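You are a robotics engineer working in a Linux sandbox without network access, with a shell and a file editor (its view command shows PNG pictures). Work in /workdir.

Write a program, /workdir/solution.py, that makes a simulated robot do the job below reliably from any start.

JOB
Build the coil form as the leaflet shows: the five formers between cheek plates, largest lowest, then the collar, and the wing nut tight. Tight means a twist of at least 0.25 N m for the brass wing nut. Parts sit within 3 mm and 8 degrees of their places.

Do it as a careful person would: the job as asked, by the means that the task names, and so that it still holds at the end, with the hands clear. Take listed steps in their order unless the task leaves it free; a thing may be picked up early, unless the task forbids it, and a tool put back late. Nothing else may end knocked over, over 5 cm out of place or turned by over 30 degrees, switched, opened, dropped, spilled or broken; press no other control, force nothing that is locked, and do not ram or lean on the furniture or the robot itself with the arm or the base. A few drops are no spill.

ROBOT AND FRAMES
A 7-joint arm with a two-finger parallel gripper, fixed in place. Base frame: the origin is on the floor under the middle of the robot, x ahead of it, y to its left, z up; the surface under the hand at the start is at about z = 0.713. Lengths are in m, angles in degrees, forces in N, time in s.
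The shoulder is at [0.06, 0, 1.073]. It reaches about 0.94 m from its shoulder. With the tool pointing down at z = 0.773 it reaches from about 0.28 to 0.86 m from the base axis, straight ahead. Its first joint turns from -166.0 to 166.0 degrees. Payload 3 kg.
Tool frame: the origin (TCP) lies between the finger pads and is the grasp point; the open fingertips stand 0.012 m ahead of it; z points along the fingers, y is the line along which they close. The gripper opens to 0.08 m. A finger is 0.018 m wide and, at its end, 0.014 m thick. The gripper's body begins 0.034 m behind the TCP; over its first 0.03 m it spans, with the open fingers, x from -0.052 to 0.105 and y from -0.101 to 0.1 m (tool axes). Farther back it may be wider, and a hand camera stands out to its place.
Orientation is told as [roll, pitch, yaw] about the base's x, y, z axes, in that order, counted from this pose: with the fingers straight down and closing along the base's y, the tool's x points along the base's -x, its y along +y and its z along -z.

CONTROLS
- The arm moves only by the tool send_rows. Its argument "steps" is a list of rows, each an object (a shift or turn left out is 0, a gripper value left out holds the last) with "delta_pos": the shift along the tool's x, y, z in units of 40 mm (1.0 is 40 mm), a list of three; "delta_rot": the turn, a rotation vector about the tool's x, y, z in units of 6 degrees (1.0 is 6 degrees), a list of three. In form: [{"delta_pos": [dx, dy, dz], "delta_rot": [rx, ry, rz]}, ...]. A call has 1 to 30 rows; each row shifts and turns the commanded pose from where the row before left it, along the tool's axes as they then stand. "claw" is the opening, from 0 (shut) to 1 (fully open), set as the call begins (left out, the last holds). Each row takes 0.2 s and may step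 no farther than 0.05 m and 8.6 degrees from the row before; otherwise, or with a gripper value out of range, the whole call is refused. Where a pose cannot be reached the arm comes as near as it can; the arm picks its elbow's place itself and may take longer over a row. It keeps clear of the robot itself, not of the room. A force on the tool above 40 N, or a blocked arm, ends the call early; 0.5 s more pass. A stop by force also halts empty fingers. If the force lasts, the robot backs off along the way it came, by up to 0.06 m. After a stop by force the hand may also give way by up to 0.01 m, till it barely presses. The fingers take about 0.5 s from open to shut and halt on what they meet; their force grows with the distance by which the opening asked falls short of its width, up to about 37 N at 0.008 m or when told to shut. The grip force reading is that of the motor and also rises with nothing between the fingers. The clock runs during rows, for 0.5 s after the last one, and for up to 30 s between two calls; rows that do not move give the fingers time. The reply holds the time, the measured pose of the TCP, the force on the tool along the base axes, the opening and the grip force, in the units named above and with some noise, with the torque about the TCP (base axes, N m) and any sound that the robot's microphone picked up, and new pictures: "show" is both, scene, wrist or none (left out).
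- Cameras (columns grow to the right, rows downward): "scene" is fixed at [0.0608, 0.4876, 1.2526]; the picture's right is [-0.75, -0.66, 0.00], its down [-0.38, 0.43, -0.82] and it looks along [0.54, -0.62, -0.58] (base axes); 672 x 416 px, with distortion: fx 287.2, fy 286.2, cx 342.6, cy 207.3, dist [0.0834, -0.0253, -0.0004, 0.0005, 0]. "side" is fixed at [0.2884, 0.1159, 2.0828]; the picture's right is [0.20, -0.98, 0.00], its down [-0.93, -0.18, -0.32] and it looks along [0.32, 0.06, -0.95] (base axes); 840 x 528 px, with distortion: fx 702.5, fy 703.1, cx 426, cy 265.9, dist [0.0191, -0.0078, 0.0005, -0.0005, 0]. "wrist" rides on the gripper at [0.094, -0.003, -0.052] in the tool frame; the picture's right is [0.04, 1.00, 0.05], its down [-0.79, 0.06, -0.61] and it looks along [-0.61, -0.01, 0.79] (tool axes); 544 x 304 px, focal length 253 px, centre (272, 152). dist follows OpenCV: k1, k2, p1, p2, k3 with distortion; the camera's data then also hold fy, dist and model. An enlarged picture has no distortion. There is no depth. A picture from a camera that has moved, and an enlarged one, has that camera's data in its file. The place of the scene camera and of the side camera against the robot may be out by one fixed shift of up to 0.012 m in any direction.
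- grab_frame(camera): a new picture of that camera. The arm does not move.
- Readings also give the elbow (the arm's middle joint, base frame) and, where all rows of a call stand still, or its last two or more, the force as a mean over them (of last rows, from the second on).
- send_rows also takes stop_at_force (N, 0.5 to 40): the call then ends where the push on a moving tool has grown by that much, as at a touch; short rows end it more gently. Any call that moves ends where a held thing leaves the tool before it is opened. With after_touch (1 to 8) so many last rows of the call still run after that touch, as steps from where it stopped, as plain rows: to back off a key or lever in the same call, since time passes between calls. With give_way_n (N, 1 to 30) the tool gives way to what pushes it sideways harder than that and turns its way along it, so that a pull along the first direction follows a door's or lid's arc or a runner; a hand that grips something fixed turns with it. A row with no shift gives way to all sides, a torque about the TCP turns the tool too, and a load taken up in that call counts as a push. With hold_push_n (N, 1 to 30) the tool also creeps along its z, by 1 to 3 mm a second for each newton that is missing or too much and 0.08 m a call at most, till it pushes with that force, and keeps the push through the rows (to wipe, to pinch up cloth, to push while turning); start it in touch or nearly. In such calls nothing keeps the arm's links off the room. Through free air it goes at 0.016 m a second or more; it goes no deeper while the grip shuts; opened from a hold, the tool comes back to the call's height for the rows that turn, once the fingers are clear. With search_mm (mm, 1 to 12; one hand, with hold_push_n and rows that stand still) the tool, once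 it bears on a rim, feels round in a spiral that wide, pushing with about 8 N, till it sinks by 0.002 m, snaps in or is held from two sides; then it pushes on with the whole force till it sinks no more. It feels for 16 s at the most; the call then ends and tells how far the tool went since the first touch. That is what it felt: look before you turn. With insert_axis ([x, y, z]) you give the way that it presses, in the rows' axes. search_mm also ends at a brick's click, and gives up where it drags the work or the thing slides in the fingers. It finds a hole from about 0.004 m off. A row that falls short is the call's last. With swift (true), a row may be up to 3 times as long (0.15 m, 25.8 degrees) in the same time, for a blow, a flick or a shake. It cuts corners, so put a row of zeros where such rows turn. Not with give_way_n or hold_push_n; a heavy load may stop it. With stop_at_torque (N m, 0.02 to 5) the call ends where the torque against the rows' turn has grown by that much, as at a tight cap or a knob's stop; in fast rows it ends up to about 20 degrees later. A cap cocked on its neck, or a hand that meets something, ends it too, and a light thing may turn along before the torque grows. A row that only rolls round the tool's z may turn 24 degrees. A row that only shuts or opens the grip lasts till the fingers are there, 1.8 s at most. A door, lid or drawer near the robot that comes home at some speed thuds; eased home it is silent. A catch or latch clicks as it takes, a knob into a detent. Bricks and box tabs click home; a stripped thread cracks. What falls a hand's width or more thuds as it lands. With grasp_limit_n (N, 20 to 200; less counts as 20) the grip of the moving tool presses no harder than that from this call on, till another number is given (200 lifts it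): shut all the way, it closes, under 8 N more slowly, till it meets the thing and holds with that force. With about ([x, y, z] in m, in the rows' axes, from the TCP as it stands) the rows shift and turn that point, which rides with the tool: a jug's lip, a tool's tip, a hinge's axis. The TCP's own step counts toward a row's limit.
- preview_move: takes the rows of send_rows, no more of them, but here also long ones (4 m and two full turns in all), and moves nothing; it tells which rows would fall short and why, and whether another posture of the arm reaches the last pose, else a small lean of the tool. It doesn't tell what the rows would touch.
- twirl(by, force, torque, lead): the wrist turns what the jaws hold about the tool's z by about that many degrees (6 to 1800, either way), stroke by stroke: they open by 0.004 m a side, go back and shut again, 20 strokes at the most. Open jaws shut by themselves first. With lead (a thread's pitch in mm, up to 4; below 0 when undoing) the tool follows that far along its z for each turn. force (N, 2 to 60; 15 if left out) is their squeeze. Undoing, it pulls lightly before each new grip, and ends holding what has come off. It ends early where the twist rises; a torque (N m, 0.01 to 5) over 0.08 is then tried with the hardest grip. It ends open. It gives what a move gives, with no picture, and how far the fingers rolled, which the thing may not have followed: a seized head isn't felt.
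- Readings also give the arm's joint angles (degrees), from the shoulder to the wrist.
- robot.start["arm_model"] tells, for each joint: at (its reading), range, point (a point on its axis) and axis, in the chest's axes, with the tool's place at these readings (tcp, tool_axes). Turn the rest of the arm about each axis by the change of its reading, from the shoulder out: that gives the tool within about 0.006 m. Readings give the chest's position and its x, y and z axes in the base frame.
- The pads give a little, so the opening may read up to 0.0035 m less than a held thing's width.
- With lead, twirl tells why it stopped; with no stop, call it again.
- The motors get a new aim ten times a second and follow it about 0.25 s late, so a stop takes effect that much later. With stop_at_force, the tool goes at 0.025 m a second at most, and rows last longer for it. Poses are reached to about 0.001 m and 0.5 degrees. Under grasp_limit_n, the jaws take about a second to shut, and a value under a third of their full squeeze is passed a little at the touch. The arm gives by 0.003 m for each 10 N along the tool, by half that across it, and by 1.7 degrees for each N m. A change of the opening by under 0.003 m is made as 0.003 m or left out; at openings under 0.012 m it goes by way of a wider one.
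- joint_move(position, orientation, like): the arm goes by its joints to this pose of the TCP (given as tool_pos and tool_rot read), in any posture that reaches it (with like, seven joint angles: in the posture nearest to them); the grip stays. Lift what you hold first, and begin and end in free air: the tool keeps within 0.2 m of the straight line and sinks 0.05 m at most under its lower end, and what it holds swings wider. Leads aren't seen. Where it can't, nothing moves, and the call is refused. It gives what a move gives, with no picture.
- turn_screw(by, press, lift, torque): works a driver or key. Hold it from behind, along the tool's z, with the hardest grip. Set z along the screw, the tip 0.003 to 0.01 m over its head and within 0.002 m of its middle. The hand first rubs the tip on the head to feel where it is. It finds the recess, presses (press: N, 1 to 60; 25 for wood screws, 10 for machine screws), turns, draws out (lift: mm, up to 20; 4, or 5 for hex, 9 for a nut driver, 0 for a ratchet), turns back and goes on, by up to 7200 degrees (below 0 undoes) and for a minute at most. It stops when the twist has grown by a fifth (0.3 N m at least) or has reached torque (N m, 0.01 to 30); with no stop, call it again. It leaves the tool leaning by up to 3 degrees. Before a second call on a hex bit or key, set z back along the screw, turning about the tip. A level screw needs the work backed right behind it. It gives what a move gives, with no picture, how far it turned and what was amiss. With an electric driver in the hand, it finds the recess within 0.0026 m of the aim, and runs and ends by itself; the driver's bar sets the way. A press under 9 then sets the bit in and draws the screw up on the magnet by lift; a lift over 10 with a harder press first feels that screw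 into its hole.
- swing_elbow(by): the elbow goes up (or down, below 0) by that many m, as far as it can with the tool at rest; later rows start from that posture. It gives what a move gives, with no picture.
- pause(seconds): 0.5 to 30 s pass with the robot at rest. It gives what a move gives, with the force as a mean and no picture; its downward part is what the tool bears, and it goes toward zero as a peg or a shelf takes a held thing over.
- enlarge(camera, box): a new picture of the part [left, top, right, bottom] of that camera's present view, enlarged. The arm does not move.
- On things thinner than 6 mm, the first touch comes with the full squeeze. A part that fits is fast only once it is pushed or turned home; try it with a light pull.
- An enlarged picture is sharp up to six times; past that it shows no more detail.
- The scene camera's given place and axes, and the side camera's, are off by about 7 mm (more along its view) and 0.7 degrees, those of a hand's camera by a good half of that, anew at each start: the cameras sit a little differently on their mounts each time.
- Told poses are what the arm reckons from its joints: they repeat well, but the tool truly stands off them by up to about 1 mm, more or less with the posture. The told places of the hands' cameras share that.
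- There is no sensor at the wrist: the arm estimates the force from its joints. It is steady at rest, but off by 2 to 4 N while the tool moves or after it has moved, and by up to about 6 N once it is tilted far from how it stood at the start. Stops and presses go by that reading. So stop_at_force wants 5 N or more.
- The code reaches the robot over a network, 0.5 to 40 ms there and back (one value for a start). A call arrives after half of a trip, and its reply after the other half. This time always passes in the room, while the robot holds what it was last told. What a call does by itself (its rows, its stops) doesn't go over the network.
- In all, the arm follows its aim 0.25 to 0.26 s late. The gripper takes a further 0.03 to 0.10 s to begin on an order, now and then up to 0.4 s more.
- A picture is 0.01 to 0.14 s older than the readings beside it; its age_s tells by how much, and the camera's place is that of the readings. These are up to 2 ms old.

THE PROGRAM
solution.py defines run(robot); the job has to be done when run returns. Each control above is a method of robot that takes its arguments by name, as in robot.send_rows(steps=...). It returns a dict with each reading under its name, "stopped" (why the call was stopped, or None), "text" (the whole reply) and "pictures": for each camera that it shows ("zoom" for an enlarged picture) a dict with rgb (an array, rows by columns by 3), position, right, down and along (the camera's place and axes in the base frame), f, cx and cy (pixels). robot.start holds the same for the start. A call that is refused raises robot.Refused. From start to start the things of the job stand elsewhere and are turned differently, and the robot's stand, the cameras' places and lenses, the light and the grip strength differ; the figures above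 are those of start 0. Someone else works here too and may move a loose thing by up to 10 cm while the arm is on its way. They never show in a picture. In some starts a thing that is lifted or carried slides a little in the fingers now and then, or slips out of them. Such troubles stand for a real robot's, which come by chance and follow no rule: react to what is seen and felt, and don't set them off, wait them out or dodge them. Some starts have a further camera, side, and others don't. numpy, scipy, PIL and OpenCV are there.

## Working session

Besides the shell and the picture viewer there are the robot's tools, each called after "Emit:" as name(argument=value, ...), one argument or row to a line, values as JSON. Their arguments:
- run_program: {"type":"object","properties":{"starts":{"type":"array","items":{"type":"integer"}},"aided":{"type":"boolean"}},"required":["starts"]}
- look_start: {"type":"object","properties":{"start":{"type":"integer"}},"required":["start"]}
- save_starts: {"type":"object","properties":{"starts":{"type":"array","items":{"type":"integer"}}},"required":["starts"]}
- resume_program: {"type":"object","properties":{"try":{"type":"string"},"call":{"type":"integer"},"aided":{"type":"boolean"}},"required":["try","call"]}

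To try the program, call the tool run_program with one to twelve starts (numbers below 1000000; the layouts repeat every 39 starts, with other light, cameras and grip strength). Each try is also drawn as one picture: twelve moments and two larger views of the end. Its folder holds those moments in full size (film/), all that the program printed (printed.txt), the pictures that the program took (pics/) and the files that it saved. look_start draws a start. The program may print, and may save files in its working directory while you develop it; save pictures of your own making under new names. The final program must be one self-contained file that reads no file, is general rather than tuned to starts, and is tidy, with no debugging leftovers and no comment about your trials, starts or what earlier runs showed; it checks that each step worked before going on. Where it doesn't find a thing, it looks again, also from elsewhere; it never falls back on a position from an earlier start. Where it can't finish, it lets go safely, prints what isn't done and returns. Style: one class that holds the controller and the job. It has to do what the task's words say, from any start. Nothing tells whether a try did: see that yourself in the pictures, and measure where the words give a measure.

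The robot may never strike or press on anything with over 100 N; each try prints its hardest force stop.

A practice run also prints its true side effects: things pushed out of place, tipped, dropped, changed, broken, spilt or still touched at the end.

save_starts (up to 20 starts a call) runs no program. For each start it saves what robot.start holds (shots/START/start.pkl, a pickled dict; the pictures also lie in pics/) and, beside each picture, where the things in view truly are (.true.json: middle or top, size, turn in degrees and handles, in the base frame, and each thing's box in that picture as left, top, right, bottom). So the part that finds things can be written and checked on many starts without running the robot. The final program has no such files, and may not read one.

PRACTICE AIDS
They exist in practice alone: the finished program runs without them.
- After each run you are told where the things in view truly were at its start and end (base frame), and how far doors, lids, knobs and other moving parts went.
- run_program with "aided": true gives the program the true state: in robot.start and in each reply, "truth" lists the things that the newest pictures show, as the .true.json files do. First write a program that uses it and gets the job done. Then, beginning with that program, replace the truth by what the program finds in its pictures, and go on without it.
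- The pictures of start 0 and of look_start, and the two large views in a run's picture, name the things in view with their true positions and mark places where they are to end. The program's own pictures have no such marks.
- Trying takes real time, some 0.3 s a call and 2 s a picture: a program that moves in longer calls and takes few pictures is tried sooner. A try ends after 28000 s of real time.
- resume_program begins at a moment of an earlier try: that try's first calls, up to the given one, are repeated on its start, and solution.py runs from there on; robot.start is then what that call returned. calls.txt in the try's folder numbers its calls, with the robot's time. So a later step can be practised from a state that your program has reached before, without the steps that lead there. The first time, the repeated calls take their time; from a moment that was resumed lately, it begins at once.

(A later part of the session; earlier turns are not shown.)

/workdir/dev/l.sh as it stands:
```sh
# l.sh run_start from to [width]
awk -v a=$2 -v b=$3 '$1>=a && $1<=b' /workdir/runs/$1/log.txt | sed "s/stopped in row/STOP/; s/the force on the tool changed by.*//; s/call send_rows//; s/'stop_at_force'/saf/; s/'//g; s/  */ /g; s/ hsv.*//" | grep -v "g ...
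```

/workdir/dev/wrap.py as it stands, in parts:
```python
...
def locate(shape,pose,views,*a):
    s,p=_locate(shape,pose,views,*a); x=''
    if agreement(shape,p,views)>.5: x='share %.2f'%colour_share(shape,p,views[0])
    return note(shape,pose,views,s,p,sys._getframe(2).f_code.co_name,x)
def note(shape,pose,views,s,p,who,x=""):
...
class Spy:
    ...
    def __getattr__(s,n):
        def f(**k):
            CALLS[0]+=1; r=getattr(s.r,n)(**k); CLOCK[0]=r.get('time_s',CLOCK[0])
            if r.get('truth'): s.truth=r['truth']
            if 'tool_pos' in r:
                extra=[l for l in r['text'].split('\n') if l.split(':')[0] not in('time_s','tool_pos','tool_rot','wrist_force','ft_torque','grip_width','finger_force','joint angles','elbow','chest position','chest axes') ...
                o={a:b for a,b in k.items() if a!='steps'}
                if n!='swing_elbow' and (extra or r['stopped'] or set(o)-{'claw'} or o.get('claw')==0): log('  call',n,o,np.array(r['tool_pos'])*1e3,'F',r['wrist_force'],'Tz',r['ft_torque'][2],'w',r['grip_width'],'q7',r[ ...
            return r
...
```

```bash
cd /workdir && grep -n "40 N\|above\|blocked" runs/021_start200/log.txt | cut -c1-400; sh dev/l.sh 021_start200 505 545 190 | grep -v "listcomp\|candidates"; echo; grep -h CAL runs/021*/log.txt | cut -c1-140
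```

```text
246:506 596   call send_rows {'stop_at_force': 7.0} [451.9 129.2 728.5] F [-0.4, 0.3, -2.5] Tz 0.03 w 0.0538 q7 34.7 stops so far: 1, the hardest at 40 N | stopped in row 5: the force on the tool passed its limit at 40 N (the readings are from after the stop); the commanded pose is now the measured one
247:507 597   call send_rows {} [452.  129.3 728.2] F [-1.2, 0.8, -1.4] Tz 0.09 w 0.0538 q7 34.7 stops so far: 1, the hardest at 40 N
248:508 598   call send_rows {'claw': 0.0} [451.9 129.4 728.6] F [-2.1, 1.9, 0.2] Tz 0.05 w 0.0406 q7 34.7 stops so far: 1, the hardest at 40 N
249:509 600   call send_rows {'stop_at_force': 12} [452.4 129.7 754. ] F [-1.2, 2.0, -2.3] Tz -0.05 w 0.0406 q7 34.0 stops so far: 1, the hardest at 40 N
250:510 605   call send_rows {} [509.5 223.2 887.8] F [2.0, -0.3, 0.0] Tz 0.21 w 0.0406 q7 34.9 stops so far: 1, the hardest at 40 N
251:511 612   call send_rows {'stop_at_force': 10} [509.2 223.6 752.9] F [0.6, 0.6, -0.5] Tz 0.22 w 0.0403 q7 23.5 stops so far: 1, the hardest at 40 N
252:512 614   call send_rows {'stop_at_force': 6} [508.6 223.5 732.1] F [0.1, 0.7, 2.2] Tz 0.07 w 0.0403 q7 21.8 stops so far: 1, the hardest at 40 N | stopped in row 6: the force on the tool changed by as much as was asked; the commanded pose now lies on the row's line, as far along as the tool got
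253:513 615   call send_rows {'claw': 0.6787472728396113} [508.6 223.5 732.1] F [0.3, 0.9, 1.7] Tz 0.1 w 0.0543 q7 21.8 stops so far: 1, the hardest at 40 N
254:514 616   call send_rows {} [508.9 223.4 761.6] F [1.4, 0.1, -0.6] Tz 0.23 w 0.0543 q7 23.9 stops so far: 1, the hardest at 40 N
255:515 621   call send_rows {'claw': 1.0} [461.4 218.2 938.1] F [0.2, 0.3, -1.1] Tz -0.1 w 0.0801 q7 1.1 stops so far: 1, the hardest at 40 N
267:527 628   call send_rows {'claw': 1.0} [462.2 217.1 946.9] F [2.0, -1.1, -1.9] Tz 0.06 w 0.0801 q7 1.1 stops so far: 1, the hardest at 40 N
271:531 630   call send_rows {} [405.2 323.1 946.9] F [0.8, 0.8, 0.3] Tz 0.1 w 0.0801 q7 12.5 stops so far: 1, the hardest at 40 N
274:533 637   call send_rows {'claw': np.float64(0.3611920661616592)} [510.8 220.  881.7] F [0.6, 1.1, -0.8] Tz 0.09 w 0.0286 q7 -194.0 stops so far: 1, the hardest at 40 N
275:534 642   call send_rows {'stop_at_force': 12} [511.3 220.4 774.1] F [-0.3, 1.6, 0.1] Tz 0.07 w 0.0286 q7 -192.7 stops so far: 1, the hardest at 40 N
277:536 643   call send_rows {} [510.9 221.2 746.8] F [0.3, -0.8, -1.0] Tz 0.14 w 0.0286 q7 -191.6 stops so far: 1, the hardest at 40 N
278:537 644   call send_rows {'stop_at_force': 7.0} [511.  220.8 728.4] F [1.8, 0.5, 0.7] Tz 0.04 w 0.0286 q7 -191.2 stops so far: 1, the hardest at 40 N
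279:538 646   call send_rows {'claw': 0.0} [511.  220.8 728.3] F [1.8, 0.5, 0.8] Tz 0.03 w 0.016 q7 -191.2 stops so far: 1, the hardest at 40 N
280:539 648   call send_rows {'stop_at_force': 12} [510.7 220.9 753.7] F [0.8, 0.5, -1.3] Tz -0.08 w 0.016 q7 -191.0 stops so far: 1, the hardest at 40 N
281:540 651   call send_rows {} [358.8 408.5 883.6] F [0.9, 0.4, -1.4] Tz 0.15 w 0.016 q7 -113.5 stops so far: 1, the hardest at 40 N
282:543 653   call send_rows {} [388.9 566.1 883.9] F [1.1, -1.1, 0.1] Tz 0.1 w 0.016 q7 -105.8 stops so far: 1, the hardest at 40 N
284:546 655   call send_rows {} [373.6 487.4 883.8] F [0.5, 0.7, -1.7] Tz -0.01 w 0.016 q7 -108.6 stops so far: 1, the hardest at 40 N
286:548 656   call send_rows {} [373.2 488.2 862.4] F [0.6, -0.3, 0.6] Tz 0.17 w 0.016 q7 -107.5 stops so far: 1, the hardest at 40 N
287:549 657   call send_rows {'stop_at_force': 6} [373.1 487.7 857.1] F [-0.1, -0.5, -0.4] Tz 0.05 w 0.016 q7 -108.2 stops so far: 1, the hardest at 40 N | stopped in row 3: the force on the tool changed by as much as was asked; the commanded pose now lies on the row's line, as far along as the tool got
288:550 664   call send_rows {} [373.1 487.7 856.5] F [-0.6, -2.9, 2.4] Tz 0.13 w 0.016 q7 56.2 stops so far: 1, the hardest at 40 N
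289:551 665   call send_rows {} [373.1 487.7 856.4] F [-3.1, -3.4, 4.8] Tz 0.0 w 0.016 q7 76.1 stops so far: 1, the hardest at 40 N
290:552 666   call send_rows {} [373.1 487.7 856.5] F [-0.1, 0.6, -6.7] Tz -0.06 w 0.016 q7 76.1 stops so far: 1, the hardest at 40 N
291:553 668   call send_rows {'claw': 0.75} [373.2 487.8 856.6] F [0.9, 0.3, 2.4] Tz 0.08 w 0.0602 q7 76.1 stops so far: 1, the hardest at 40 N
292:554 674   call send_rows {} [373.  488.8 888.8] F [1.6, 1.7, -2.2] Tz 0.04 w 0.0602 q7 -109.8 stops so far: 1, the hardest at 40 N
294:556 676   call send_rows {} [373.2 488.  868.7] F [0.5, -0.1, -0.7] Tz 0.01 w 0.0602 q7 -88.9 stops so far: 1, the hardest at 40 N
295:557 677   call send_rows {'stop_at_force': 7.0} [373.3 488.5 857.2] F [-0.3, 0.1, 0.2] Tz 0.02 w 0.0602 q7 -89.9 stops so far: 1, the hardest at 40 N
296:558 679   call send_rows {'claw': 0.0} [372.9 488.1 857.3] F [1.1, 0.0, -0.4] Tz 0.09 w 0.016 q7 -89.8 stops so far: 1, the hardest at 40 N
297:559 682   call send_rows {'stop_at_torque': 0.4} [373.5 487.6 856.7] F [2.4, 0.4, -1.5] Tz 0.09 w 0.016 q7 51.7 stops so far: 1, the hardest at 40 N
298:560 683   call send_rows {'claw': 0.0} [373.5 487.6 856.7] F [2.6, 0.5, -1.5] Tz 0.07 w 0.016 q7 51.7 stops so far: 1, the hardest at 40 N
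299:561 684   call send_rows {} [373.5 487.5 856.7] F [1.4, 0.3, 0.7] Tz 0.12 w 0.016 q7 56.9 stops so far: 1, the hardest at 40 N
300:562 686   call send_rows {'claw': 0.75} [373.5 487.5 856.7] F [1.2, 0.5, 0.5] Tz 0.1 w 0.0596 q7 56.9 stops so far: 1, the hardest at 40 N
302:563 692   call send_rows {} [373.4 487.7 887.3] F [1.4, 2.3, -2.1] Tz 0.07 w 0.0596 q7 -111.2 stops so far: 1, the hardest at 40 N
304:565 693   call send_rows {} [373.5 488.4 868.7] F [-0.7, -0.5, -0.9] Tz 0.14 w 0.0596 q7 -109.6 stops so far: 1, the hardest at 40 N
305:566 694   call send_rows {'stop_at_force': 7.0} [373.4 488.3 856. ] F [0.0, -0.4, 0.7] Tz 0.16 w 0.0596 q7 -109.6 stops so far: 1, the hardest at 40 N
306:567 696   call send_rows {'claw': 0.0} [373.2 487.7 855.8] F [-1.3, -1.9, -0.8] Tz 0.09 w 0.016 q7 -109.6 stops so far: 1, the hardest at 40 N
307:568 700   call send_rows {'stop_at_torque': 0.4} [372.8 487.8 855.3] F [-0.8, -1.9, 2.3] Tz 0.08 w 0.016 q7 48.5 stops so far: 1, the hardest at 40 N
308:569 701   call send_rows {'claw': 0.0} [372.8 487.8 855.3] F [-0.8, -1.8, 2.3] Tz 0.08 w 0.016 q7 48.5 stops so far: 1, the hardest at 40 N
309:570 702   call send_rows {} [372.7 487.8 855.3] F [0.4, -2.7, 1.1] Tz 0.13 w 0.016 q7 54.4 stops so far: 1, the hardest at 40 N
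310:571 703   call send_rows {'claw': 0.75} [373.4 488.3 855.7] F [0.5, 2.1, -0.4] Tz 0.0 w 0.0602 q7 54.3 stops so far: 1, the hardest at 40 N
312:572 704   call send_rows {'claw': 0.0} [373.3 487.8 855.6] F [0.8, -0.5, -1.1] Tz 0.01 w 0.016 q7 54.3 stops so far: 1, the hardest at 40 N
313:573 705   call send_rows {} [373.3 487.8 855.6] F [-0.8, 0.3, -1.6] Tz 0.17 w 0.016 q7 59.6 stops so far: 1, the hardest at 40 N
314:574 707   call send_rows {'claw': 0.75} [373.4 487.8 855.7] F [1.6, 0.9, -1.3] Tz -0.04 w 0.0602 q7 59.6 stops so far: 1, the hardest at 40 N
316:575 708   call send_rows {'claw': 0.0} [373.4 487.8 855.7] F [1.7, 1.1, -1.2] Tz -0.03 w 0.016 q7 59.6 stops so far: 1, the hardest at 40 N
317:576 709   call send_rows {} [373.4 487.8 855.7] F [1.0, 0.5, 0.8] Tz 0.04 w 0.016 q7 65.3 stops so far: 1, the hardest at 40 N
318:577 711   call send_rows {'claw': 0.75} [373.3 487.8 855.6] F [0.3, 0.7, 0.7] Tz 0.02 w 0.0596 q7 65.3 stops so far: 1, the hardest at 40 N
320:578 717   call send_rows {} [373.7 488.1 886.8] F [1.8, 1.1, -0.2] Tz -0.03 w 0.0596 q7 -113.5 stops so far: 1, the hardest at 40 N
322:580 718   call send_rows {} [373.3 488.2 868. ] F [1.0, 1.5, 0.3] Tz 0.03 w 0.0596 q7 -99.9 stops so far: 1, the hardest at 40 N
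323:581 720   call send_rows {'stop_at_force': 7.0} [373.5 488.1 856.2] F [-0.1, 0.8, 0.7] Tz 0.09 w 0.0596 q7 -101.0 stops so far: 1, the hardest at 40 N
324:582 721   call send_rows {'claw': 0.0} [373.3 487.7 856.1] F [0.0, -1.5, -0.6] Tz 0.04 w 0.016 q7 -101.0 stops so far: 1, the hardest at 40 N
325:583 725   call send_rows {'stop_at_torque': 0.4} [373.3 487.6 855.7] F [1.5, 0.4, 0.2] Tz 0.02 w 0.016 q7 46.5 stops so far: 1, the hardest at 40 N
326:584 726   call send_rows {'claw': 0.0} [373.3 487.6 855.7] F [1.6, 0.1, 0.2] Tz 0.04 w 0.016 q7 46.5 stops so far: 1, the hardest at 40 N
327:585 727   call send_rows {} [373.3 487.6 855.7] F [1.3, 0.4, 0.7] Tz 0.08 w 0.016 q7 51.7 stops so far: 1, the hardest at 40 N
328:586 728   call send_rows {'claw': 0.75} [373.3 487.7 855.8] F [2.0, 1.1, 0.5] Tz 0.04 w 0.0596 q7 51.8 stops so far: 1, the hardest at 40 N
330:587 734   call send_rows {} [373.5 488.  886.1] F [1.2, 0.8, 0.8] Tz 0.06 w 0.0596 q7 -114.7 stops so far: 1, the hardest at 40 N
332:589 735   call send_rows {} [373.4 488.4 867.2] F [-0.6, -1.1, -1.1] Tz -0.07 w 0.0596 q7 -113.8 stops so far: 1, the hardest at 40 N
333:590 737   call send_rows {'stop_at_force': 7.0} [373.4 488.4 855. ] F [0.8, 1.5, 0.5] Tz 0.04 w 0.0596 q7 -113.9 stops so far: 1, the hardest at 40 N
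334:591 738   call send_rows {'claw': 0.0} [373.4 487.6 854.9] F [0.2, 0.5, -0.5] Tz 0.13 w 0.016 q7 -113.9 stops so far: 1, the hardest at 40 N
335:592 746   call send_rows {'stop_at_torque': 0.4} [373.3 487.6 854.4] F [0.1, 0.4, -0.6] Tz 0.02 w 0.016 q7 43.7 stops so far: 1, the hardest at 40 N
336:593 747   call send_rows {'stop_at_torque': 0.4} [373.3 487.6 854.4] F [0.1, 0.6, -3.5] Tz 0.01 w 0.016 q7 43.7 stops so far: 1, the hardest at 40 N
337:594 748   call send_rows {'claw': 0.0} [373.3 487.6 854.4] F [-0.3, 0.1, -3.9] Tz 0.03 w 0.016 q7 43.7 stops so far: 1, the hardest at 40 N
338:595 749   call send_rows {} [373.3 487.6 854.4] F [-0.7, 2.2, -2.6] Tz 0.18 w 0.016 q7 49.2 stops so far: 1, the hardest at 40 N
339:596 751   call send_rows {'claw': 0.75} [373.6 488.1 855.1] F [0.4, 0.6, -1.4] Tz 0.12 w 0.0602 q7 49.2 stops so far: 1, the hardest at 40 N
341:597 757   call send_rows {} [373.5 488.5 885.5] F [1.7, 0.8, -0.4] Tz 0.02 w 0.0602 q7 -117.3 stops so far: 1, the hardest at 40 N
343:599 758   call send_rows {} [373.3 488.  867.3] F [1.1, -0.2, -0.9] Tz -0.06 w 0.0602 q7 -115.1 stops so far: 1, the hardest at 40 N
344:600 760   call send_rows {'stop_at_force': 7.0} [373.  488.3 855.2] F [1.0, -1.0, 0.6] Tz 0.12 w 0.0602 q7 -115.4 stops so far: 1, the hardest at 40 N
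345:601 761   call send_rows {'claw': 0.0} [372.9 487.9 855.1] F [0.7, -0.7, -1.5] Tz 0.24 w 0.016 q7 -115.5 stops so far: 1, the hardest at 40 N
346:602 768   call send_rows {'stop_at_torque': 0.4} [373.3 487.8 854.5] F [0.2, 1.4, 0.9] Tz 0.0 w 0.016 q7 41.8 stops so far: 1, the hardest at 40 N
347:603 768   call send_rows {'stop_at_torque': 0.4} [373.3 487.8 854.5] F [-0.1, 1.2, 1.1] Tz 0.01 w 0.016 q7 41.8 stops so far: 1, the hardest at 40 N
348:604 770   call send_rows {'claw': 0.0} [373.3 487.8 854.5] F [-0.3, 1.5, 1.3] Tz 0.02 w 0.016 q7 41.8 stops so far: 1, the hardest at 40 N
349:605 771   call send_rows {} [373.3 487.8 854.5] F [0.6, 0.2, 1.8] Tz 0.11 w 0.016 q7 47.4 stops so far: 1, the hardest at 40 N
350:606 772   call send_rows {'claw': 0.75} [373.3 487.8 854.6] F [1.1, 0.8, 1.6] Tz 0.16 w 0.0605 q7 47.4 stops so far: 1, the hardest at 40 N
352:607 778   call send_rows {} [373.3 488.6 885.5] F [0.7, -0.2, -2.6] Tz 0.01 w 0.0605 q7 -118.1 stops so far: 1, the hardest at 40 N
354:609 779   call send_rows {} [374.  487.4 866.1] F [-0.2, 0.4, -0.6] Tz 0.1 w 0.0605 q7 -116.6 stops so far: 1, the hardest at 40 N
355:610 780   call send_rows {} [373.4 488.6 866.1] F [1.9, 0.3, -1.5] Tz -0.05 w 0.0605 q7 -116.5 stops so far: 1, the hardest at 40 N
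356:611 781   call send_rows {} [373.4 488.6 866.1] F [1.8, 0.3, -1.4] Tz -0.05 w 0.0605 q7 -116.5 stops so far: 1, the hardest at 40 N
357:612 782   call send_rows {} [373.4 488.6 866.1] F [1.8, 0.4, -1.4] Tz -0.04 w 0.0605 q7 -116.5 stops so far: 1, the hardest at 40 N
358:613 783   call send_rows {} [373.4 488.6 866.1] F [1.8, 0.4, -1.4] Tz -0.06 w 0.0605 q7 -116.5 stops so far: 1, the hardest at 40 N
359:614 784   call send_rows {'stop_at_force': 7.0} [373.3 487.9 853.7] F [0.8, 0.3, 0.9] Tz 0.03 w 0.0605 q7 -116.9 stops so far: 1, the hardest at 40 N
360:615 786   call send_rows {'claw': 0.0} [373.3 487.5 853.7] F [0.2, 1.5, 0.8] Tz -0.03 w 0.016 q7 -116.9 stops so far: 1, the hardest at 40 N
361:616 796   call send_rows {'stop_at_torque': 0.4} [373.  487.5 853.3] F [2.7, -0.9, -0.1] Tz 0.09 w 0.016 q7 39.8 stops so far: 1, the hardest at 40 N
362:617 796   call send_rows {'stop_at_torque': 0.4} [373.  487.5 853.3] F [2.7, -0.8, -0.1] Tz 0.1 w 0.016 q7 39.8 stops so far: 1, the hardest at 40 N
363:618 798   call send_rows {'claw': 0.0} [373.  487.5 853.3] F [2.6, -0.9, 0.0] Tz 0.08 w 0.016 q7 39.8 stops so far: 1, the hardest at 40 N
364:619 799   call send_rows {} [373.  487.5 853.2] F [1.1, 0.1, 0.3] Tz 0.1 w 0.016 q7 45.1 stops so far: 1, the hardest at 40 N
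365:620 801   call send_rows {'claw': 0.75} [373.2 487.6 853.7] F [-0.2, 0.9, 0.2] Tz 0.07 w 0.0596 q7 45.0 stops so far: 1, the hardest at 40 N
367:621 807   call send_rows {} [373.2 487.8 884.3] F [1.5, 0.0, -1.6] Tz 0.19 w 0.0596 q7 -118.9 stops so far: 1, the hardest at 40 N
369:623 808   call send_rows {} [373.2 487.8 865.7] F [0.3, 0.5, -0.4] Tz 0.14 w 0.0596 q7 -118.4 stops so far: 1, the hardest at 40 N
370:624 810   call send_rows {'stop_at_force': 7.0} [373.2 487.6 853.6] F [0.6, -1.7, -0.1] Tz 0.11 w 0.0596 q7 -118.9 stops so far: 1, the hardest at 40 N
371:625 811   call send_rows {'claw': 0.0} [373.3 487.8 853.6] F [2.0, 0.9, 1.0] Tz 0.14 w 0.016 q7 -118.9 stops so far: 1, the hardest at 40 N
372:626 818   call send_rows {'stop_at_torque': 0.4} [373.4 487.8 853.1] F [1.5, 0.0, 1.8] Tz 0.06 w 0.016 q7 37.8 stops so far: 1, the hardest at 40 N
373:627 819   call send_rows {'stop_at_torque': 0.4} [373.4 487.8 853.1] F [1.4, 0.1, 1.6] Tz 0.06 w 0.016 q7 37.7 stops so far: 1, the hardest at 40 N
374:628 820   call send_rows {'claw': 0.0} [373.4 487.8 853.1] F [1.4, 0.0, 1.7] Tz 0.06 w 0.016 q7 37.7 stops so far: 1, the hardest at 40 N
375:629 821   call send_rows {} [373.4 487.8 853.1] F [-0.8, 0.9, 0.5] Tz 0.03 w 0.016 q7 43.0 stops so far: 1, the hardest at 40 N
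376:630 822   call send_rows {'claw': 0.75} [373.4 487.8 853.1] F [-0.6, 0.8, 0.6] Tz 0.04 w 0.0596 q7 43.0 stops so far: 1, the hardest at 40 N
378:631 828   call send_rows {} [373.7 487.8 883.3] F [0.1, 0.9, -0.2] Tz -0.03 w 0.0596 q7 -120.4 stops so far: 1, the hardest at 40 N
380:633 829   call send_rows {} [373.9 487.4 865.2] F [0.4, 2.1, -1.5] Tz 0.12 w 0.0596 q7 -119.4 stops so far: 1, the hardest at 40 N
381:634 830   call send_rows {} [373.7 487.4 865.3] F [0.3, 2.0, -1.5] Tz 0.11 w 0.0596 q7 -119.4 stops so far: 1, the hardest at 40 N
382:635 831   call send_rows {} [372.9 488.8 865.2] F [2.3, 2.8, -0.1] Tz 0.05 w 0.0596 q7 -119.3 stops so far: 1, the hardest at 40 N
383:636 832   call send_rows {} [372.9 488.8 865.2] F [2.4, 2.8, -0.1] Tz 0.05 w 0.0596 q7 -119.3 stops so far: 1, the hardest at 40 N
384:637 833   call send_rows {} [373.  488.6 864.7] F [1.5, 0.5, -0.4] Tz 0.07 w 0.0596 q7 -119.9 stops so far: 1, the hardest at 40 N
385:638 834   call send_rows {'stop_at_force': 7.0} [373.3 487.4 852.9] F [2.5, 0.3, 0.3] Tz 0.09 w 0.0596 q7 -120.5 stops so far: 1, the hardest at 40 N
386:639 836   call send_rows {'claw': 0.0} [373.4 487.7 852.3] F [0.7, -0.5, -1.1] Tz 0.03 w 0.016 q7 -120.1 stops so far: 1, the hardest at 40 N
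387:640 844   call send_rows {'stop_at_torque': 0.4} [373.3 487.7 851.8] F [-2.6, -1.3, -0.6] Tz 0.15 w 0.016 q7 38.2 stops so far: 1, the hardest at 40 N
388:641 845   call send_rows {'stop_at_torque': 0.4} [373.3 487.7 851.8] F [-2.6, -1.4, -0.7] Tz 0.12 w 0.016 q7 38.2 stops so far: 1, the hardest at 40 N
389:642 846   call send_rows {'claw': 0.0} [373.3 487.7 851.8] F [-2.6, -1.4, -0.7] Tz 0.12 w 0.016 q7 38.2 stops so far: 1, the hardest at 40 N
390:643 848   call send_rows {} [373.3 487.7 851.8] F [1.1, 1.0, -3.0] Tz 0.0 w 0.016 q7 43.7 stops so far: 1, the hardest at 40 N
391:644 850   call send_rows {'claw': 0.75} [373.9 488.1 853. ] F [0.6, 0.5, 0.1] Tz 0.15 w 0.0596 q7 43.7 stops so far: 1, the hardest at 40 N
393:645 856   call send_rows {} [374.2 487.9 883.7] F [0.8, 2.0, -0.3] Tz 0.06 w 0.0596 q7 -121.0 stops so far: 1, the hardest at 40 N
395:647 857   call send_rows {} [373.3 487.8 864.3] F [2.0, 0.1, -1.0] Tz 0.13 w 0.0596 q7 -119.2 stops so far: 1, the hardest at 40 N
396:648 858   call send_rows {'stop_at_force': 7.0} [373.1 487.7 852.8] F [-0.3, 1.3, 0.4] Tz 0.07 w 0.0596 q7 -119.8 stops so far: 1, the hardest at 40 N
397:649 860   call send_rows {'claw': 0.0} [373.1 487.7 853.1] F [1.7, -1.9, -0.4] Tz 0.0 w 0.016 q7 -119.8 stops so far: 1, the hardest at 40 N
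398:650 868   call send_rows {'stop_at_torque': 0.4} [372.9 487.7 852.6] F [2.0, 2.3, 1.4] Tz 0.09 w 0.016 q7 35.1 stops so far: 1, the hardest at 40 N
399:651 869   call send_rows {'claw': 0.0} [372.9 487.7 852.6] F [1.8, 2.3, 1.4] Tz 0.09 w 0.016 q7 35.1 stops so far: 1, the hardest at 40 N
400:652 870   call send_rows {} [373.  487.7 852.6] F [1.8, -0.3, 0.7] Tz -0.11 w 0.016 q7 40.1 stops so far: 1, the hardest at 40 N
401:653 872   call send_rows {'claw': 0.75} [372.9 487.7 852.6] F [1.9, -0.5, 0.6] Tz -0.06 w 0.0602 q7 40.1 stops so far: 1, the hardest at 40 N
403:654 878   call send_rows {} [373.3 487.5 882.4] F [2.1, -1.1, 1.0] Tz 0.1 w 0.0602 q7 -122.6 stops so far: 1, the hardest at 40 N
405:656 879   call send_rows {} [373.1 487.9 863.8] F [1.1, 1.3, 0.3] Tz 0.04 w 0.0602 q7 -121.8 stops so far: 1, the hardest at 40 N
406:657 880   call send_rows {'stop_at_force': 7.0} [373.3 488.1 850.8] F [1.3, 0.9, 0.3] Tz -0.05 w 0.0602 q7 -122.4 stops so far: 1, the hardest at 40 N
407:658 882   call send_rows {'claw': 0.0} [373.2 487.9 850.9] F [0.2, 0.2, 0.6] Tz -0.04 w 0.016 q7 -122.4 stops so far: 1, the hardest at 40 N
408:659 885   call send_rows {'stop_at_torque': 0.4} [373.2 488.1 850.8] F [-0.2, 2.5, 1.3] Tz 0.18 w 0.0157 q7 -80.2 stops so far: 1, the hardest at 40 N | stopped in row 10: the torque grew by the amount asked; the commanded pose is now the measured one
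409:660 886   call send_rows {'claw': 0.0} [373.3 488.1 850.8] F [-0.4, 1.7, 1.6] Tz 0.15 w 0.0157 q7 -80.2 stops so far: 1, the hardest at 40 N
410:661 887   call send_rows {} [373.4 487.7 850.8] F [1.3, 0.2, 1.4] Tz 0.24 w 0.016 q7 -75.0 stops so far: 1, the hardest at 40 N
411:662 889   call send_rows {'claw': 0.75} [373.4 487.7 850.8] F [0.9, 0.7, 1.4] Tz 0.17 w 0.0596 q7 -75.0 stops so far: 1, the hardest at 40 N
413:663 891   call send_rows {} [373.6 487.5 881.1] F [1.4, -0.2, -0.9] Tz 0.03 w 0.0596 q7 -123.2 stops so far: 1, the hardest at 40 N
415:665 894   call send_rows {} [373.3 488.  864. ] F [0.1, 0.1, -0.2] Tz 0.15 w 0.0596 q7 -82.0 stops so far: 1, the hardest at 40 N
416:666 895   call send_rows {'stop_at_force': 7.0} [373.3 487.8 851.8] F [0.6, 1.8, 1.8] Tz 0.05 w 0.0596 q7 -82.8 stops so far: 1, the hardest at 40 N
417:667 897   call send_rows {'claw': 0.0} [373.3 487.9 851.9] F [0.8, 2.1, 1.9] Tz 0.07 w 0.016 q7 -82.8 stops so far: 1, the hardest at 40 N
418:668 900   call send_rows {'stop_at_torque': 0.4} [373.4 488.  851.9] F [-0.6, 1.1, -0.1] Tz -0.08 w 0.016 q7 -42.6 stops so far: 1, the hardest at 40 N | stopped in row 9: the torque grew by the amount asked; the commanded pose is now the measured one
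419:669 901   call send_rows {'claw': 0.0} [373.4 488.  851.9] F [-1.3, -0.2, 0.4] Tz 0.03 w 0.0157 q7 -42.9 stops so far: 1, the hardest at 40 N
420:670 902   call send_rows {} [373.4 487.8 851.9] F [0.6, -0.5, 1.8] Tz 0.3 w 0.016 q7 -38.3 stops so far: 1, the hardest at 40 N
421:671 904   call send_rows {'claw': 0.75} [373.4 487.8 851.9] F [0.0, 0.1, -0.3] Tz -0.03 w 0.0602 q7 -37.5 stops so far: 1, the hardest at 40 N
423:672 905   call send_rows {'claw': 0.0} [373.3 487.8 851.9] F [-0.7, -0.1, 0.3] Tz 0.12 w 0.0162 q7 -37.7 stops so far: 1, the hardest at 40 N
424:673 906   call send_rows {} [373.3 487.8 851.9] F [1.8, 0.7, -1.4] Tz 0.64 w 0.0162 q7 -32.8 stops so far: 1, the hardest at 40 N
425:674 908   call send_rows {'claw': 0.75} [373.3 487.8 851.9] F [-0.6, 0.5, -1.3] Tz 0.03 w 0.0602 q7 -32.2 stops so far: 1, the hardest at 40 N
428:675 910   call send_rows {'claw': 1.0} [333.5 459.7 938.4] F [1.4, -0.7, -2.1] Tz 0.02 w 0.0801 q7 -12.5 stops so far: 1, the hardest at 40 N
506 596 {saf: 7.0} [451.9 129.2 728.5] F [-0.4, 0.3, -2.5] Tz 0.03 w 0.0538 q7 34.7 stops so far: 1, the hardest at 40 N | STOP 5: the force on the tool passed its limit at 40 N (the reading
507 597 {} [452. 129.3 728.2] F [-1.2, 0.8, -1.4] Tz 0.09 w 0.0538 q7 34.7 stops so far: 1, the hardest at 40 N
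508 598 {claw: 0.0} [451.9 129.4 728.6] F [-2.1, 1.9, 0.2] Tz 0.05 w 0.0406 q7 34.7 stops so far: 1, the hardest at 40 N
509 600 {saf: 12} [452.4 129.7 754. ] F [-1.2, 2.0, -2.3] Tz -0.05 w 0.0406 q7 34.0 stops so far: 1, the hardest at 40 N
510 605 {} [509.5 223.2 887.8] F [2.0, -0.3, 0.0] Tz 0.21 w 0.0406 q7 34.9 stops so far: 1, the hardest at 40 N
511 612 {saf: 10} [509.2 223.6 752.9] F [0.6, 0.6, -0.5] Tz 0.22 w 0.0403 q7 23.5 stops so far: 1, the hardest at 40 N
512 614 {saf: 6} [508.6 223.5 732.1] F [0.1, 0.7, 2.2] Tz 0.07 w 0.0403 q7 21.8 stops so far: 1, the hardest at 40 N | STOP 6: 
513 615 {claw: 0.6787472728396113} [508.6 223.5 732.1] F [0.3, 0.9, 1.7] Tz 0.1 w 0.0543 q7 21.8 stops so far: 1, the hardest at 40 N
514 616 {} [508.9 223.4 761.6] F [1.4, 0.1, -0.6] Tz 0.23 w 0.0543 q7 23.9 stops so far: 1, the hardest at 40 N
515 621 {claw: 1.0} [461.4 218.2 938.1] F [0.2, 0.3, -1.1] Tz -0.1 w 0.0801 q7 1.1 stops so far: 1, the hardest at 40 N
525 621 nutc 7 4.9s [[511.6 220.9 713.1] y40.5 t0.0, [509.7 220.5 728.6] y-137.2 t170.7, [520.8 220.7 726.5] y73.2 t124.0, [518.8 231. 721.6] y116.7 t90.0]
526 621 fit 132 survey wing 0.74 d [-0.2 -0.2 0. ] [ 0. 0. -0.1] share 1.00
526 621 survey [509.8 221.7] missing {}
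527 628 {claw: 1.0} [462.2 217.1 946.9] F [2.0, -1.1, -1.9] Tz 0.06 w 0.0801 q7 1.1 stops so far: 1, the hardest at 40 N
529 628 fit 133 confirm wing 0.73 d [-0.2 0.1 0. ] [ 0. 0. -0.2] share 1.00
529 628 survey [511.4 220.6] missing {}
530 628 fit 134 confirm wing 0.72 d [ 0.1 -0. 0. ] [ 0. -0. 0.] share 1.00
531 630 {} [405.2 323.1 946.9] F [0.8, 0.8, 0.3] Tz 0.1 w 0.0801 q7 12.5 stops so far: 1, the hardest at 40 N
532 630 fit 135 confirm wing 0.72 d [-0.5 -0.2 1.2] [0. 0. 0.2] share 1.00
532 630 grasp wing nut [510.9 220.5 714.3] y40.5 t0.0 tool [ 0. 0. 14.5] y-180.0 t180.0 open 12.0 fall 0 [ 436.1 0.7 13.5 -195. ]
533 637 {claw: np.float64(0.3611920661616592)} [510.8 220. 881.7] F [0.6, 1.1, -0.8] Tz 0.09 w 0.0286 q7 -194.0 stops so far: 1, the hardest at 40 N
534 642 {saf: 12} [511.3 220.4 774.1] F [-0.3, 1.6, 0.1] Tz 0.07 w 0.0286 q7 -192.7 stops so far: 1, the hardest at 40 N
535 642 fit 136 confirm wing 0.74 d [ 0.2 0.3 -0. ] [-0. -0. -0.8] share 1.00
536 643 {} [510.9 221.2 746.8] F [0.3, -0.8, -1.0] Tz 0.14 w 0.0286 q7 -191.6 stops so far: 1, the hardest at 40 N
537 644 {saf: 7.0} [511. 220.8 728.4] F [1.8, 0.5, 0.7] Tz 0.04 w 0.0286 q7 -191.2 stops so far: 1, the hardest at 40 N
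538 646 {claw: 0.0} [511. 220.8 728.3] F [1.8, 0.5, 0.8] Tz 0.03 w 0.016 q7 -191.2 stops so far: 1, the hardest at 40 N
539 648 {saf: 12} [510.7 220.9 753.7] F [0.8, 0.5, -1.3] Tz -0.08 w 0.016 q7 -191.0 stops so far: 1, the hardest at 40 N
540 651 {} [358.8 408.5 883.6] F [0.9, 0.4, -1.4] Tz 0.15 w 0.016 q7 -113.5 stops so far: 1, the hardest at 40 N
543 653 {} [388.9 566.1 883.9] F [1.1, -1.1, 0.1] Tz 0.1 w 0.016 q7 -105.8 stops so far: 1, the hardest at 40 N
545 653 fit 137 check_arbor arbor 0.75 d [-0.3 0.2 0. ] [-0. -0. -0.1] 

64 47 CAL [395.7 508.5 720.2] y2.2 t0.0 s 0.9989 [-1.9  3.3  6.8] [-0.05, 0.21, -0.41] real 59
66 46 CAL [563.6  73.  717.8] y-68.0 t0.0 s 0.9435 [-2.3 -3.9 -3.6] [-0.01, 0.04, -0.1] real 60
65 48 CAL [373.4 488.  704.8] y79.0 t0.0 s 0.9386 [-1.2  2.6 -7.4] [-0.21, -0.07, 0.27] real 65
65 48 CAL [439.  433.4 718.6] y72.5 t0.0 s 0.9317 [ 0.1  0.1 -8.2] [-0.06, -0.0, 0.18] real 63
66 48 CAL [323.5 532.6 719.9] y77.3 t0.0 s 0.9972 [-3.2  0.  -4.8] [-0.2, 0.02, 0.06] real 66
65 47 CAL [652.8  40.6 708.4] y-34.4 t0.0 s 1.0192 [-3.9  4.  -3.9] [-0.2, 0.23, -0.06] real 54
65 47 CAL [395.2 552.3 714.6] y-35.5 t0.0 s 1.0470 [-1.7  0.9 -7.3] [-0.02, -0.1, -0.12] real 63
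70 53 CAL [507.1 521.2 707.8] y33.4 t0.0 s 0.9586 [-0.1 -0.6  2.9] [-0.19, 0.11, 0.02] real 60
65 47 CAL [527.1 560.5 718.8] y52.6 t0.0 s 1.0075 [-2.3  4.4  4.5] [0.16, 0.37, -0.33] real 52
68 50 CAL [540.7 424.  703.7] y-56.3 t0.0 s 1.0247 [-4.7 -0.4 -3.4] [0.3, -0.37, -0.19] real 59
67 46 CAL [627.   19.2 703.6] y11.1 t0.0 s 0.9804 [-1.   0.2 -4.8] [-0.25, 0.04, -0.5] real 66
65 46 CAL [425.8 489.4 709.7] y51.4 t0.0 s 0.9639 [-5.   0.6  0.5] [0.33, 0.23, 0.11] real 61
```

```bash
cd /workdir && sh dev/l.sh 021_start211 60 200 170 | grep -v "survey" | head -70; grep " accept " runs/021_start211/log.txt | cut -c1-120
```

```text
65 47 CAL [527.1 560.5 718.8] y52.6 t0.0 s 1.0075 [-2.3 4.4 4.5] [0.16, 0.37, -0.33] real 52
65 47 ADD 0 cheek plate real 52 cpu 7
76 58 fit 7 confirm cheek 0.94 d [-1. 0.4 0. ] [ 0. 0. -0.5] share 1.00
78 59 fit 8 confirm cheek 0.91 d [-0.2 -0. 0. ] [-0. -0. -0.3] share 1.00
78 59 grasp cheek plate [180.5 672.2 738. ] y38.6 t0.0 tool [-29. 0. 6.9] y-180.0 t170.0 open 12.0 fall 30 [ 566.6 17.9 23.9 -121. ]
80 70 {saf: 12} [156.8 652.5 789.9] F [-0.9, -0.1, 1.2] Tz 0.01 w 0.068 q7 -121.0 
81 70 fit 9 confirm cheek 0.87 d [ 0.3 0. -0.4] [ 0. -0. 0.3] share 1.00
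87 76 {saf: 7.0} [158.4 653.6 743.8] F [0.4, -0.4, 1.3] Tz 0.12 w 0.068 q7 -120.7 
88 77 {claw: 0.0} [158.4 653.5 743.7] F [0.3, -0.5, 1.1] Tz 0.12 w 0.0565 q7 -120.6 
89 79 {saf: 12} [158.3 653.5 768.8] F [-0.1, -0.1, 0.7] Tz 0.18 w 0.0565 q7 -121.1 
95 85 fit 10 check_arbor arbor 0.61 d [-0.3 0.1 0. ] [ 0. 0. -0.1] 
97 86 fit 11 measure_grip cheek 0.91 d [ 0.8 0.6 -0.1] [-0. 0. 0.4] share 1.00
99 89 {saf: 8} [508.2 537.4 857.8] F [-1.1, 0.1, -0.5] Tz 0.09 w 0.0565 q7 -178.2 
101 91 fit 12 measure_grip cheek 0.92 d [-0.2 0.7 -0.1] [-0. 0. -0.2] share 1.00
102 94 {saf: 8} [508.8 536.3 785.2] F [0.5, 2.3, 1.6] Tz 0.03 w 0.0565 q7 -177.0 
105 97 fit 13 accept cheek 0.97 d [0.5 0.8 3.6] [ 0. -0. 0.1] share 0.94
105 97 PRINT Trying again: the cheek plate is not in its seat.
107 98 ADD 0 cheek plate real 106 cpu 10
113 106 fit 14 check_arbor arbor 0.62 d [ 0.5 -0. 0.1] [ 0. -0. 0.4] 
114 106 fit 15 accept cheek 0.98 d [-0.4 -1. -0. ] [ 0. 0. -0.4] share 1.00
114 106 ADD 1 red former real 114 cpu 10
132 111 fit 22 candidates wing 0.54 d [-0.5 1.4 -0. ] [0. 0. 5.1] share 1.00
132 111 fit 23 candidates wing 0.56 d [-0.5 -2.1 -0. ] [-0. -0. 5.5] share 1.00
132 111 fit 24 candidates wing 0.69 d [-1.5 -0.1 -0. ] [-0. 0. 6.4] share 0.95
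132 111 fit 25 candidates wing 0.39 d [-3.9 0.1 -0. ] [ 0. 0. -11.5] 
132 111 fit 26 candidates wing 0.50 d [ 0.1 3.7 -0. ] [-0. 0. 8.] 
132 111 fit 27 candidates wing 0.50 d [-1. -0. 0.] [ 0. -0. 5.3] share 1.00
132 111 fit 28 candidates wing 0.54 d [-0.2 3.4 -0. ] [ 0. -0. -10.6] share 1.00
132 111 fit 29 candidates wing 0.54 d [-0.4 -1.4 -0. ] [ 0. 0. -4.7] share 1.00
132 111 nutc 8 5.4s [[596.8 278.4 750.2] y-93.6 t180.0]
137 123 fit 31 confirm red 0.97 d [ 0.5 -0.2 0. ] [ 0. -0. 0.] share 1.00
139 125 fit 32 confirm red 0.97 d [-0.1 0.5 0. ] [-0. -0. 0.2] share 1.00
139 125 grasp red former [778.6 303.3 728. ] y176.8 t0.0 tool [24. -0. 15.9] y-0.0 t160.0 open 12.0 fall 9 [ 635.1 23.2 22.2 -133. ]
141 136 {saf: 12} [754.7 304.8 788.9] F [-1.4, -0.4, 0.3] Tz 0.23 w 0.0565 q7 -132.7 
142 136 fit 33 confirm red 0.91 d [ 2. -0.1 0. ] [-0. 0. -0.6] share 1.00
144 139 {saf: 7.0} [757. 305. 744.5] F [-1.7, -0.8, -0.1] Tz 0.17 w 0.0565 q7 -132.3 
145 140 {claw: 0.0} [756.9 305.1 744.4] F [-1.7, -0.6, 0.3] Tz 0.15 w 0.0445 q7 -132.3 
146 142 {saf: 12} [756.5 304.6 769.4] F [-0.6, 0.1, 0.0] Tz 0.25 w 0.0445 q7 -132.7 
153 149 fit 34 check_arbor arbor 0.67 d [-0.4 0.2 0. ] [ 0. 0. -0.4] 
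155 150 fit 35 measure_grip red 0.96 d [0.3 0.9 0. ] [ 0. -0. 0.4] share 1.00
157 153 {saf: 8} [511.9 541.5 868.2] F [0.3, 0.1, 1.1] Tz 0.0 w 0.0445 q7 -168.5 
159 154 fit 36 measure_grip red 0.97 d [ 0.4 -0.2 0. ] [ 0. -0. -0.] share 1.00
160 159 {saf: 8} [512.4 541. 779.6] F [-0.2, -1.5, 0.9] Tz 0.14 w 0.0445 q7 -166.8 
163 162 fit 37 accept red 0.98 d [0.7 0.2 4.2] [ 0. -0. -0.] share 0.92
163 162 PRINT Trying again: the red former is not in its seat.
165 163 ADD 1 red former real 187 cpu 21
171 171 fit 38 check_arbor arbor 0.75 d [ 0.6 -0.2 0.1] [ 0. -0. 0.1] 
172 171 fit 39 accept red 0.95 d [-1.2 -0.8 0. ] [-0. -0. 0.] share 1.00
172 171 ADD 2 cheek plate real 193 cpu 21
175 173 fit 40 confirm cheek 0.92 d [1.4 0.3 0. ] [ 0. -0. 0.4] share 1.00
177 175 fit 41 confirm cheek 0.91 d [-0.2 0.2 -0.3] [ 0. -0. 0.3] share 1.00
177 175 grasp cheek plate [408.5 648. 737.7] y28.5 t0.0 tool [-29. 0. 6.9] y-180.0 t170.0 open 9.2 fall 11 [ 611.4 12. 28.7 -135. ]
179 186 {saf: 12} [381.9 633.9 790.4] F [-1.2, -0.4, 0.0] Tz 0.17 w 0.066 q7 -132.7 
180 186 fit 42 confirm cheek 0.87 d [0.6 0.2 0. ] [-0. 0. -0.3] share 1.00
184 190 {saf: 7.0} [383.8 634.6 745.1] F [-1.2, -0.4, 1.2] Tz 0.16 w 0.066 q7 -131.3 
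185 192 {claw: 0.0} [382.7 634.7 745. ] F [-0.7, -0.8, 1.0] Tz 0.21 w 0.0565 q7 -131.2 
186 194 {saf: 12} [383.1 634.3 770.2] F [-1.4, -0.1, 0.1] Tz 0.17 w 0.0565 q7 -131.5 
187 195 {} [388.1 629.2 907.4] F [-0.6, -0.9, 1.1] Tz 0.01 w 0.0 q7 -137.3 heard: thud | STOP 6: the held thing left the tool; the commanded pose is now the measured one
187 195 PRINT Trying again: the cheek plate slipped out of the fingers.
189 196 ADD 2 cheek plate real 211 cpu 22
195 204 fit 43 check_arbor arbor 0.77 d [-0.1 0. -0. ] [ 0. -0. 0.] 
196 204 fit 44 accept cheek 0.68 d [ 2.1 -5. 0. ] [-0. -0. -0.2] share 0.98
197 204 fit 45 trace_part cheek 0.00 d [0. 0. 0.] [ 0. 0. -0.] 
198 204 fit 46 trace_part cheek 0.00 d [0. 0. 0.] [ 0. 0. -0.] 
105 97   fit 13 accept cheek 0.97 d [0.5 0.8 3.6] [ 0.  -0.   0.1] share 0.94
114 106   fit 15 accept cheek 0.98 d [-0.4 -1.  -0. ] [ 0.   0.  -0.4] share 1.00
163 162   fit 37 accept red 0.98 d [0.7 0.2 4.2] [ 0. -0. -0.] share 0.92
172 171   fit 39 accept red 0.95 d [-1.2 -0.8  0. ] [-0. -0.  0.] share 1.00
196 204   fit 44 accept cheek 0.68 d [ 2.1 -5.   0. ] [-0.  -0.  -0.2] share 0.98
236 254   fit 54 accept cheek 0.98 d [0.4 0.7 3.3] [ 0.  -0.  -0.2] share 0.95
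245 263   fit 56 accept cheek 0.97 d [-0.5 -1.2 -0. ] [ 0.   0.  -0.5] share 1.00
277 307   fit 63 accept yellow 0.99 d [0.1 0.5 4.4] [ 0.  -0.  -0.4] share 0.92
286 316   fit 65 accept yellow 0.94 d [-1.2 -0.8  0. ] [-0.  -0.   0.6] share 1.00
314 355   fit 72 accept cheek 0.97 d [0.8 0.3 2.9] [ 0.  -0.  -0.3] share 1.00
323 364   fit 74 accept cheek 0.92 d [-0.7 -1.3 -0. ] [ 0.   0.  -0.2] share 1.00
368 439   fit 85 accept green 0.97 d [0.3 1.2 4. ] [0.  0.  0.3] share 0.93
377 448   fit 87 accept green 0.95 d [-0.6 -0.4  0. ] [-0.  -0.   1.8] share 1.00
412 494   fit 94 accept cheek 0.97 d [0.3 0.8 2.8] [ 0.  -0.   1.6] share 1.00
445 541   fit 102 accept blue 0.96 d [-0.  -0.6  0. ] [ 0.  -0.   0.9] share 1.00
477 578   fit 109 accept cheek 0.94 d [-0.6 -0.7  2.7] [-0.   0.  -0.3] share 1.00
508 621   fit 116 accept white 0.99 d [-1.  -0.8  2.9] [-0.   0.  -0.1] share 1.00
517 626   fit 118 accept white 0.97 d [ 0.2 -2.   2.9] [ 0.   0.  -0.3] share 1.00
548 668   fit 127 accept white 0.99 d [-1.  -1.3  2.9] [-0.   0.  -0.3] share 1.00
557 673   fit 129 accept white 0.95 d [-0.4 -0.2  0. ] [-0.  -0.   1.6] share 1.00
590 719   fit 137 accept cheek 0.92 d [-0.7 -0.9  2. ] [ 0.  -0.  -0.3] share 1.00
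620 761   fit 143 accept collar 0.90 d [0.5 0.1 2.5] [0.  0.  4.3] share 1.00
```

```bash
cd /workdir && sed -i "s/l.startswith(('joints allow','mean force'))/l.startswith(('joints allow','mean force','stops so far'))/; s/return note(shape,pose,views,s,p,sys._getframe(2).f_code.co_name,x)/return (s,p) if sys._getframe(1).f_code.co_name=='scan_for_nut' else note(shape,pose,views,s,p,sys._getframe(2).f_code.co_name,x)/" dev/wrap.py; sh dev/l.sh 021_start200 480 506 190 | grep -v "candidates" | tail -22; ls runs/021_start211 runs/021_start211/pics | head -20
```

```text
482 562 fit 115 accept collar 0.88 d [-0.1 -0.4 -0. ] [-0. -0. -0.6] share 1.00
482 562 ADD 12 wing nut real 565 cpu 40
485 567 fit 116 confirm wing 0.72 d [-2.2 0.9 0. ] [-0. -0. 0.3] share 1.00
485 567 survey [471.4 129.7] missing {}
486 567 fit 117 confirm wing 0.74 d [0. 0. 0.] [-0. -0. 0.] share 1.00
488 569 fit 118 confirm wing 0.76 d [-3.4 -0.9 10.3] [-0. 0. 0.2] share 1.00
488 569 grasp wing nut [465.8 129.7 722.1] y2.9 t89.7 tool [ 0.3 3.2 13.6] y84.5 t102.3 open 13.0 fall 0 [329.5 11.8 -16.6 5. ]
490 577 {saf: 12} [453.4 129.1 770.1] F [-0.4, 1.3, 0.0] Tz 0.22 w 0.0538 q7 25.5 
491 577 fit 119 confirm wing 0.71 d [-0.2 -0.1 0.6] [-5.9 -1.5 -1.7] share 1.00
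491 577 PRINT Trying again: the wing nut is not where it was.
493 579 ADD 12 wing nut real 578 cpu 41
496 582 fit 120 confirm wing 0.77 d [-0.3 -0. -0. ] [-0. -0. -0.1] share 1.00
496 582 survey [465.6 129.6] missing {}
497 582 fit 121 confirm wing 0.76 d [-0.1 0. -0. ] [-0. -0. -0.1] share 1.00
499 583 fit 122 confirm wing 0.77 d [ 0.3 0.5 -0. ] [ 0. -0. 0.4] share 1.00
499 583 grasp wing nut [465.6 130.1 722.6] y7.7 t90.7 tool [ 0.7 3.2 13.5] y78.6 t101.3 open 13.0 fall 0 [330.2 14.3 -16.4 5. ]
501 592 {saf: 12} [453.2 129.1 770.1] F [-0.4, -0.8, -0.6] Tz 0.01 w 0.0538 q7 34.1 
502 592 fit 123 confirm wing 0.71 d [-0.3 -0.4 -0. ] [ 0. -0. -0.5] share 1.00
506 596 {saf: 7.0} [451.9 129.2 728.5] F [-0.4, 0.3, -2.5] Tz 0.03 w 0.0538 q7 34.7 stops so far: 1, the hardest at 40 N | STOP 5: the force on the tool passed its limit at 40 N (the reading
runs/021_start211:
calls.txt
film
film.png
log.txt
ov
pics
printed.txt
solution.py

runs/021_start211/pics:
000_scene.json
000_scene.png
000_side.json
000_side.png
000_wrist.json
000_wrist.png
002_wrist.json
002_wrist.png
003_zoom.json
```

```bash
cd /workdir && ls runs/021_start211/pics | grep -c true; head -c 600 runs/021_start211/pics/003_zoom.json; echo; ls shots | tr '\n' ' '; sed -n 1,40p dev/h.py; sh dev/l.sh 021_start211 0 65 170
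```

```text
0
{"position": [0.3986, 0.1931, 1.1078], "right": [-0.5424, 0.8397, 0.0276], "down": [0.7606, 0.4768, 0.4406], "along": [0.3568, 0.2599, -0.8974], "f": 728.6, "cx": -67.5, "cy": 6.5, "age_s": 0.022}
0 1 10 1000 11 12 123456 13 14 15 16 17 18 19 2 20 21 22 23 24 25 26 27 28 29 3 30 31 32 33 34 35 36 37 38 39 4 40 43 5 5003 6 7 77777 78 8 82 9 999999 import os; os.environ['OPENBLAS_NUM_THREADS']='1'
import pickle,sys,time,glob; sys.path[:0]=['/workdir/dev']
from common import load,data,DS,montage,lab
exec(''.join(open('/workdir/src/%s.py'%n).read() for n in('a_geometry','b_vision','c_job')))
np.set_printoptions(suppress=True,linewidth=200,precision=1)
def P(p): return None if p is None else '%s y%.1f t%.1f'%(p[:3,3]*1e3,yaw_of(p),tilt_of(p))
def state(path):
    b=CoilFormBuilder.__new__(CoilFormBuilder); b.__dict__.update(pickle.load(open(path,'rb'))); b.shapes=kit_shapes(b.scale); b.lens=make_view(b.lens); return b
def draw(view,shape,pose,im=None,col=(255,0,255)):
    im=view['rgb'][...,::-1].copy() if im is None else im; Q,T=seen_edges(shape,pose,view['camera'][:3,3],view['covers'])
    for u in project(view,carry(pose,Q)):
        if abs(u).max()<5000: cv2.circle(im,tuple(int(a*16) for a in u),10,col,-1,cv2.LINE_AA,4)
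    return im
def fitcase(path):
    kind,p0,p,views,scale,tool=pickle.load(open(path,'rb'))
    views=[dict(v,image=make_view(v)['image']) for v in views]
    kind=[k for k in kit_shapes(scale) if k.startswith(kind)][0]
    return kind,p0,p,views,scale,tool
S=np.array([.06,0,1.073])
import json
def pic(path):
    j=json.load(open(path[:-4]+'.json')); j=j.get('camera',j) if isinstance(j.get('camera'),dict) else j
    return make_view(dict(j,rgb=cv2.imread(path)[...,::-1].copy()))
65 47 CAL [527.1 560.5 718.8] y52.6 t0.0 s 1.0075 [-2.3 4.4 4.5] [0.16, 0.37, -0.33] real 52
65 47 ADD 0 cheek plate real 52 cpu 7
```

Emit:
save_starts(
  starts=[196,198,200,201,202,203,205,208,211,212,213,214],
)

```text
shots/196: start.pkl, pics/000_scene.true.json, pics/000_wrist.true.json, pics/000_side.true.json
shots/198: start.pkl, pics/000_scene.true.json, pics/000_wrist.true.json, pics/000_side.true.json
shots/200: start.pkl, pics/000_scene.true.json, pics/000_wrist.true.json, pics/000_side.true.json
shots/201: start.pkl, pics/000_scene.true.json, pics/000_wrist.true.json, pics/000_side.true.json
shots/202: start.pkl, pics/000_scene.true.json, pics/000_wrist.true.json, pics/000_side.true.json
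shots/203: start.pkl, pics/000_scene.true.json, pics/000_wrist.true.json, pics/000_side.true.json
shots/205: start.pkl, pics/000_scene.true.json, pics/000_wrist.true.json, pics/000_side.true.json
shots/208: start.pkl, pics/000_scene.true.json, pics/000_wrist.true.json, pics/000_side.true.json
shots/211: start.pkl, pics/000_scene.true.json, pics/000_wrist.true.json, pics/000_side.true.json
shots/212: start.pkl, pics/000_scene.true.json, pics/000_wrist.true.json, pics/000_side.true.json
shots/213: start.pkl, pics/000_scene.true.json, pics/000_wrist.true.json, pics/000_side.true.json
shots/214: start.pkl, pics/000_scene.true.json, pics/000_wrist.true.json, pics/000_side.true.json
```

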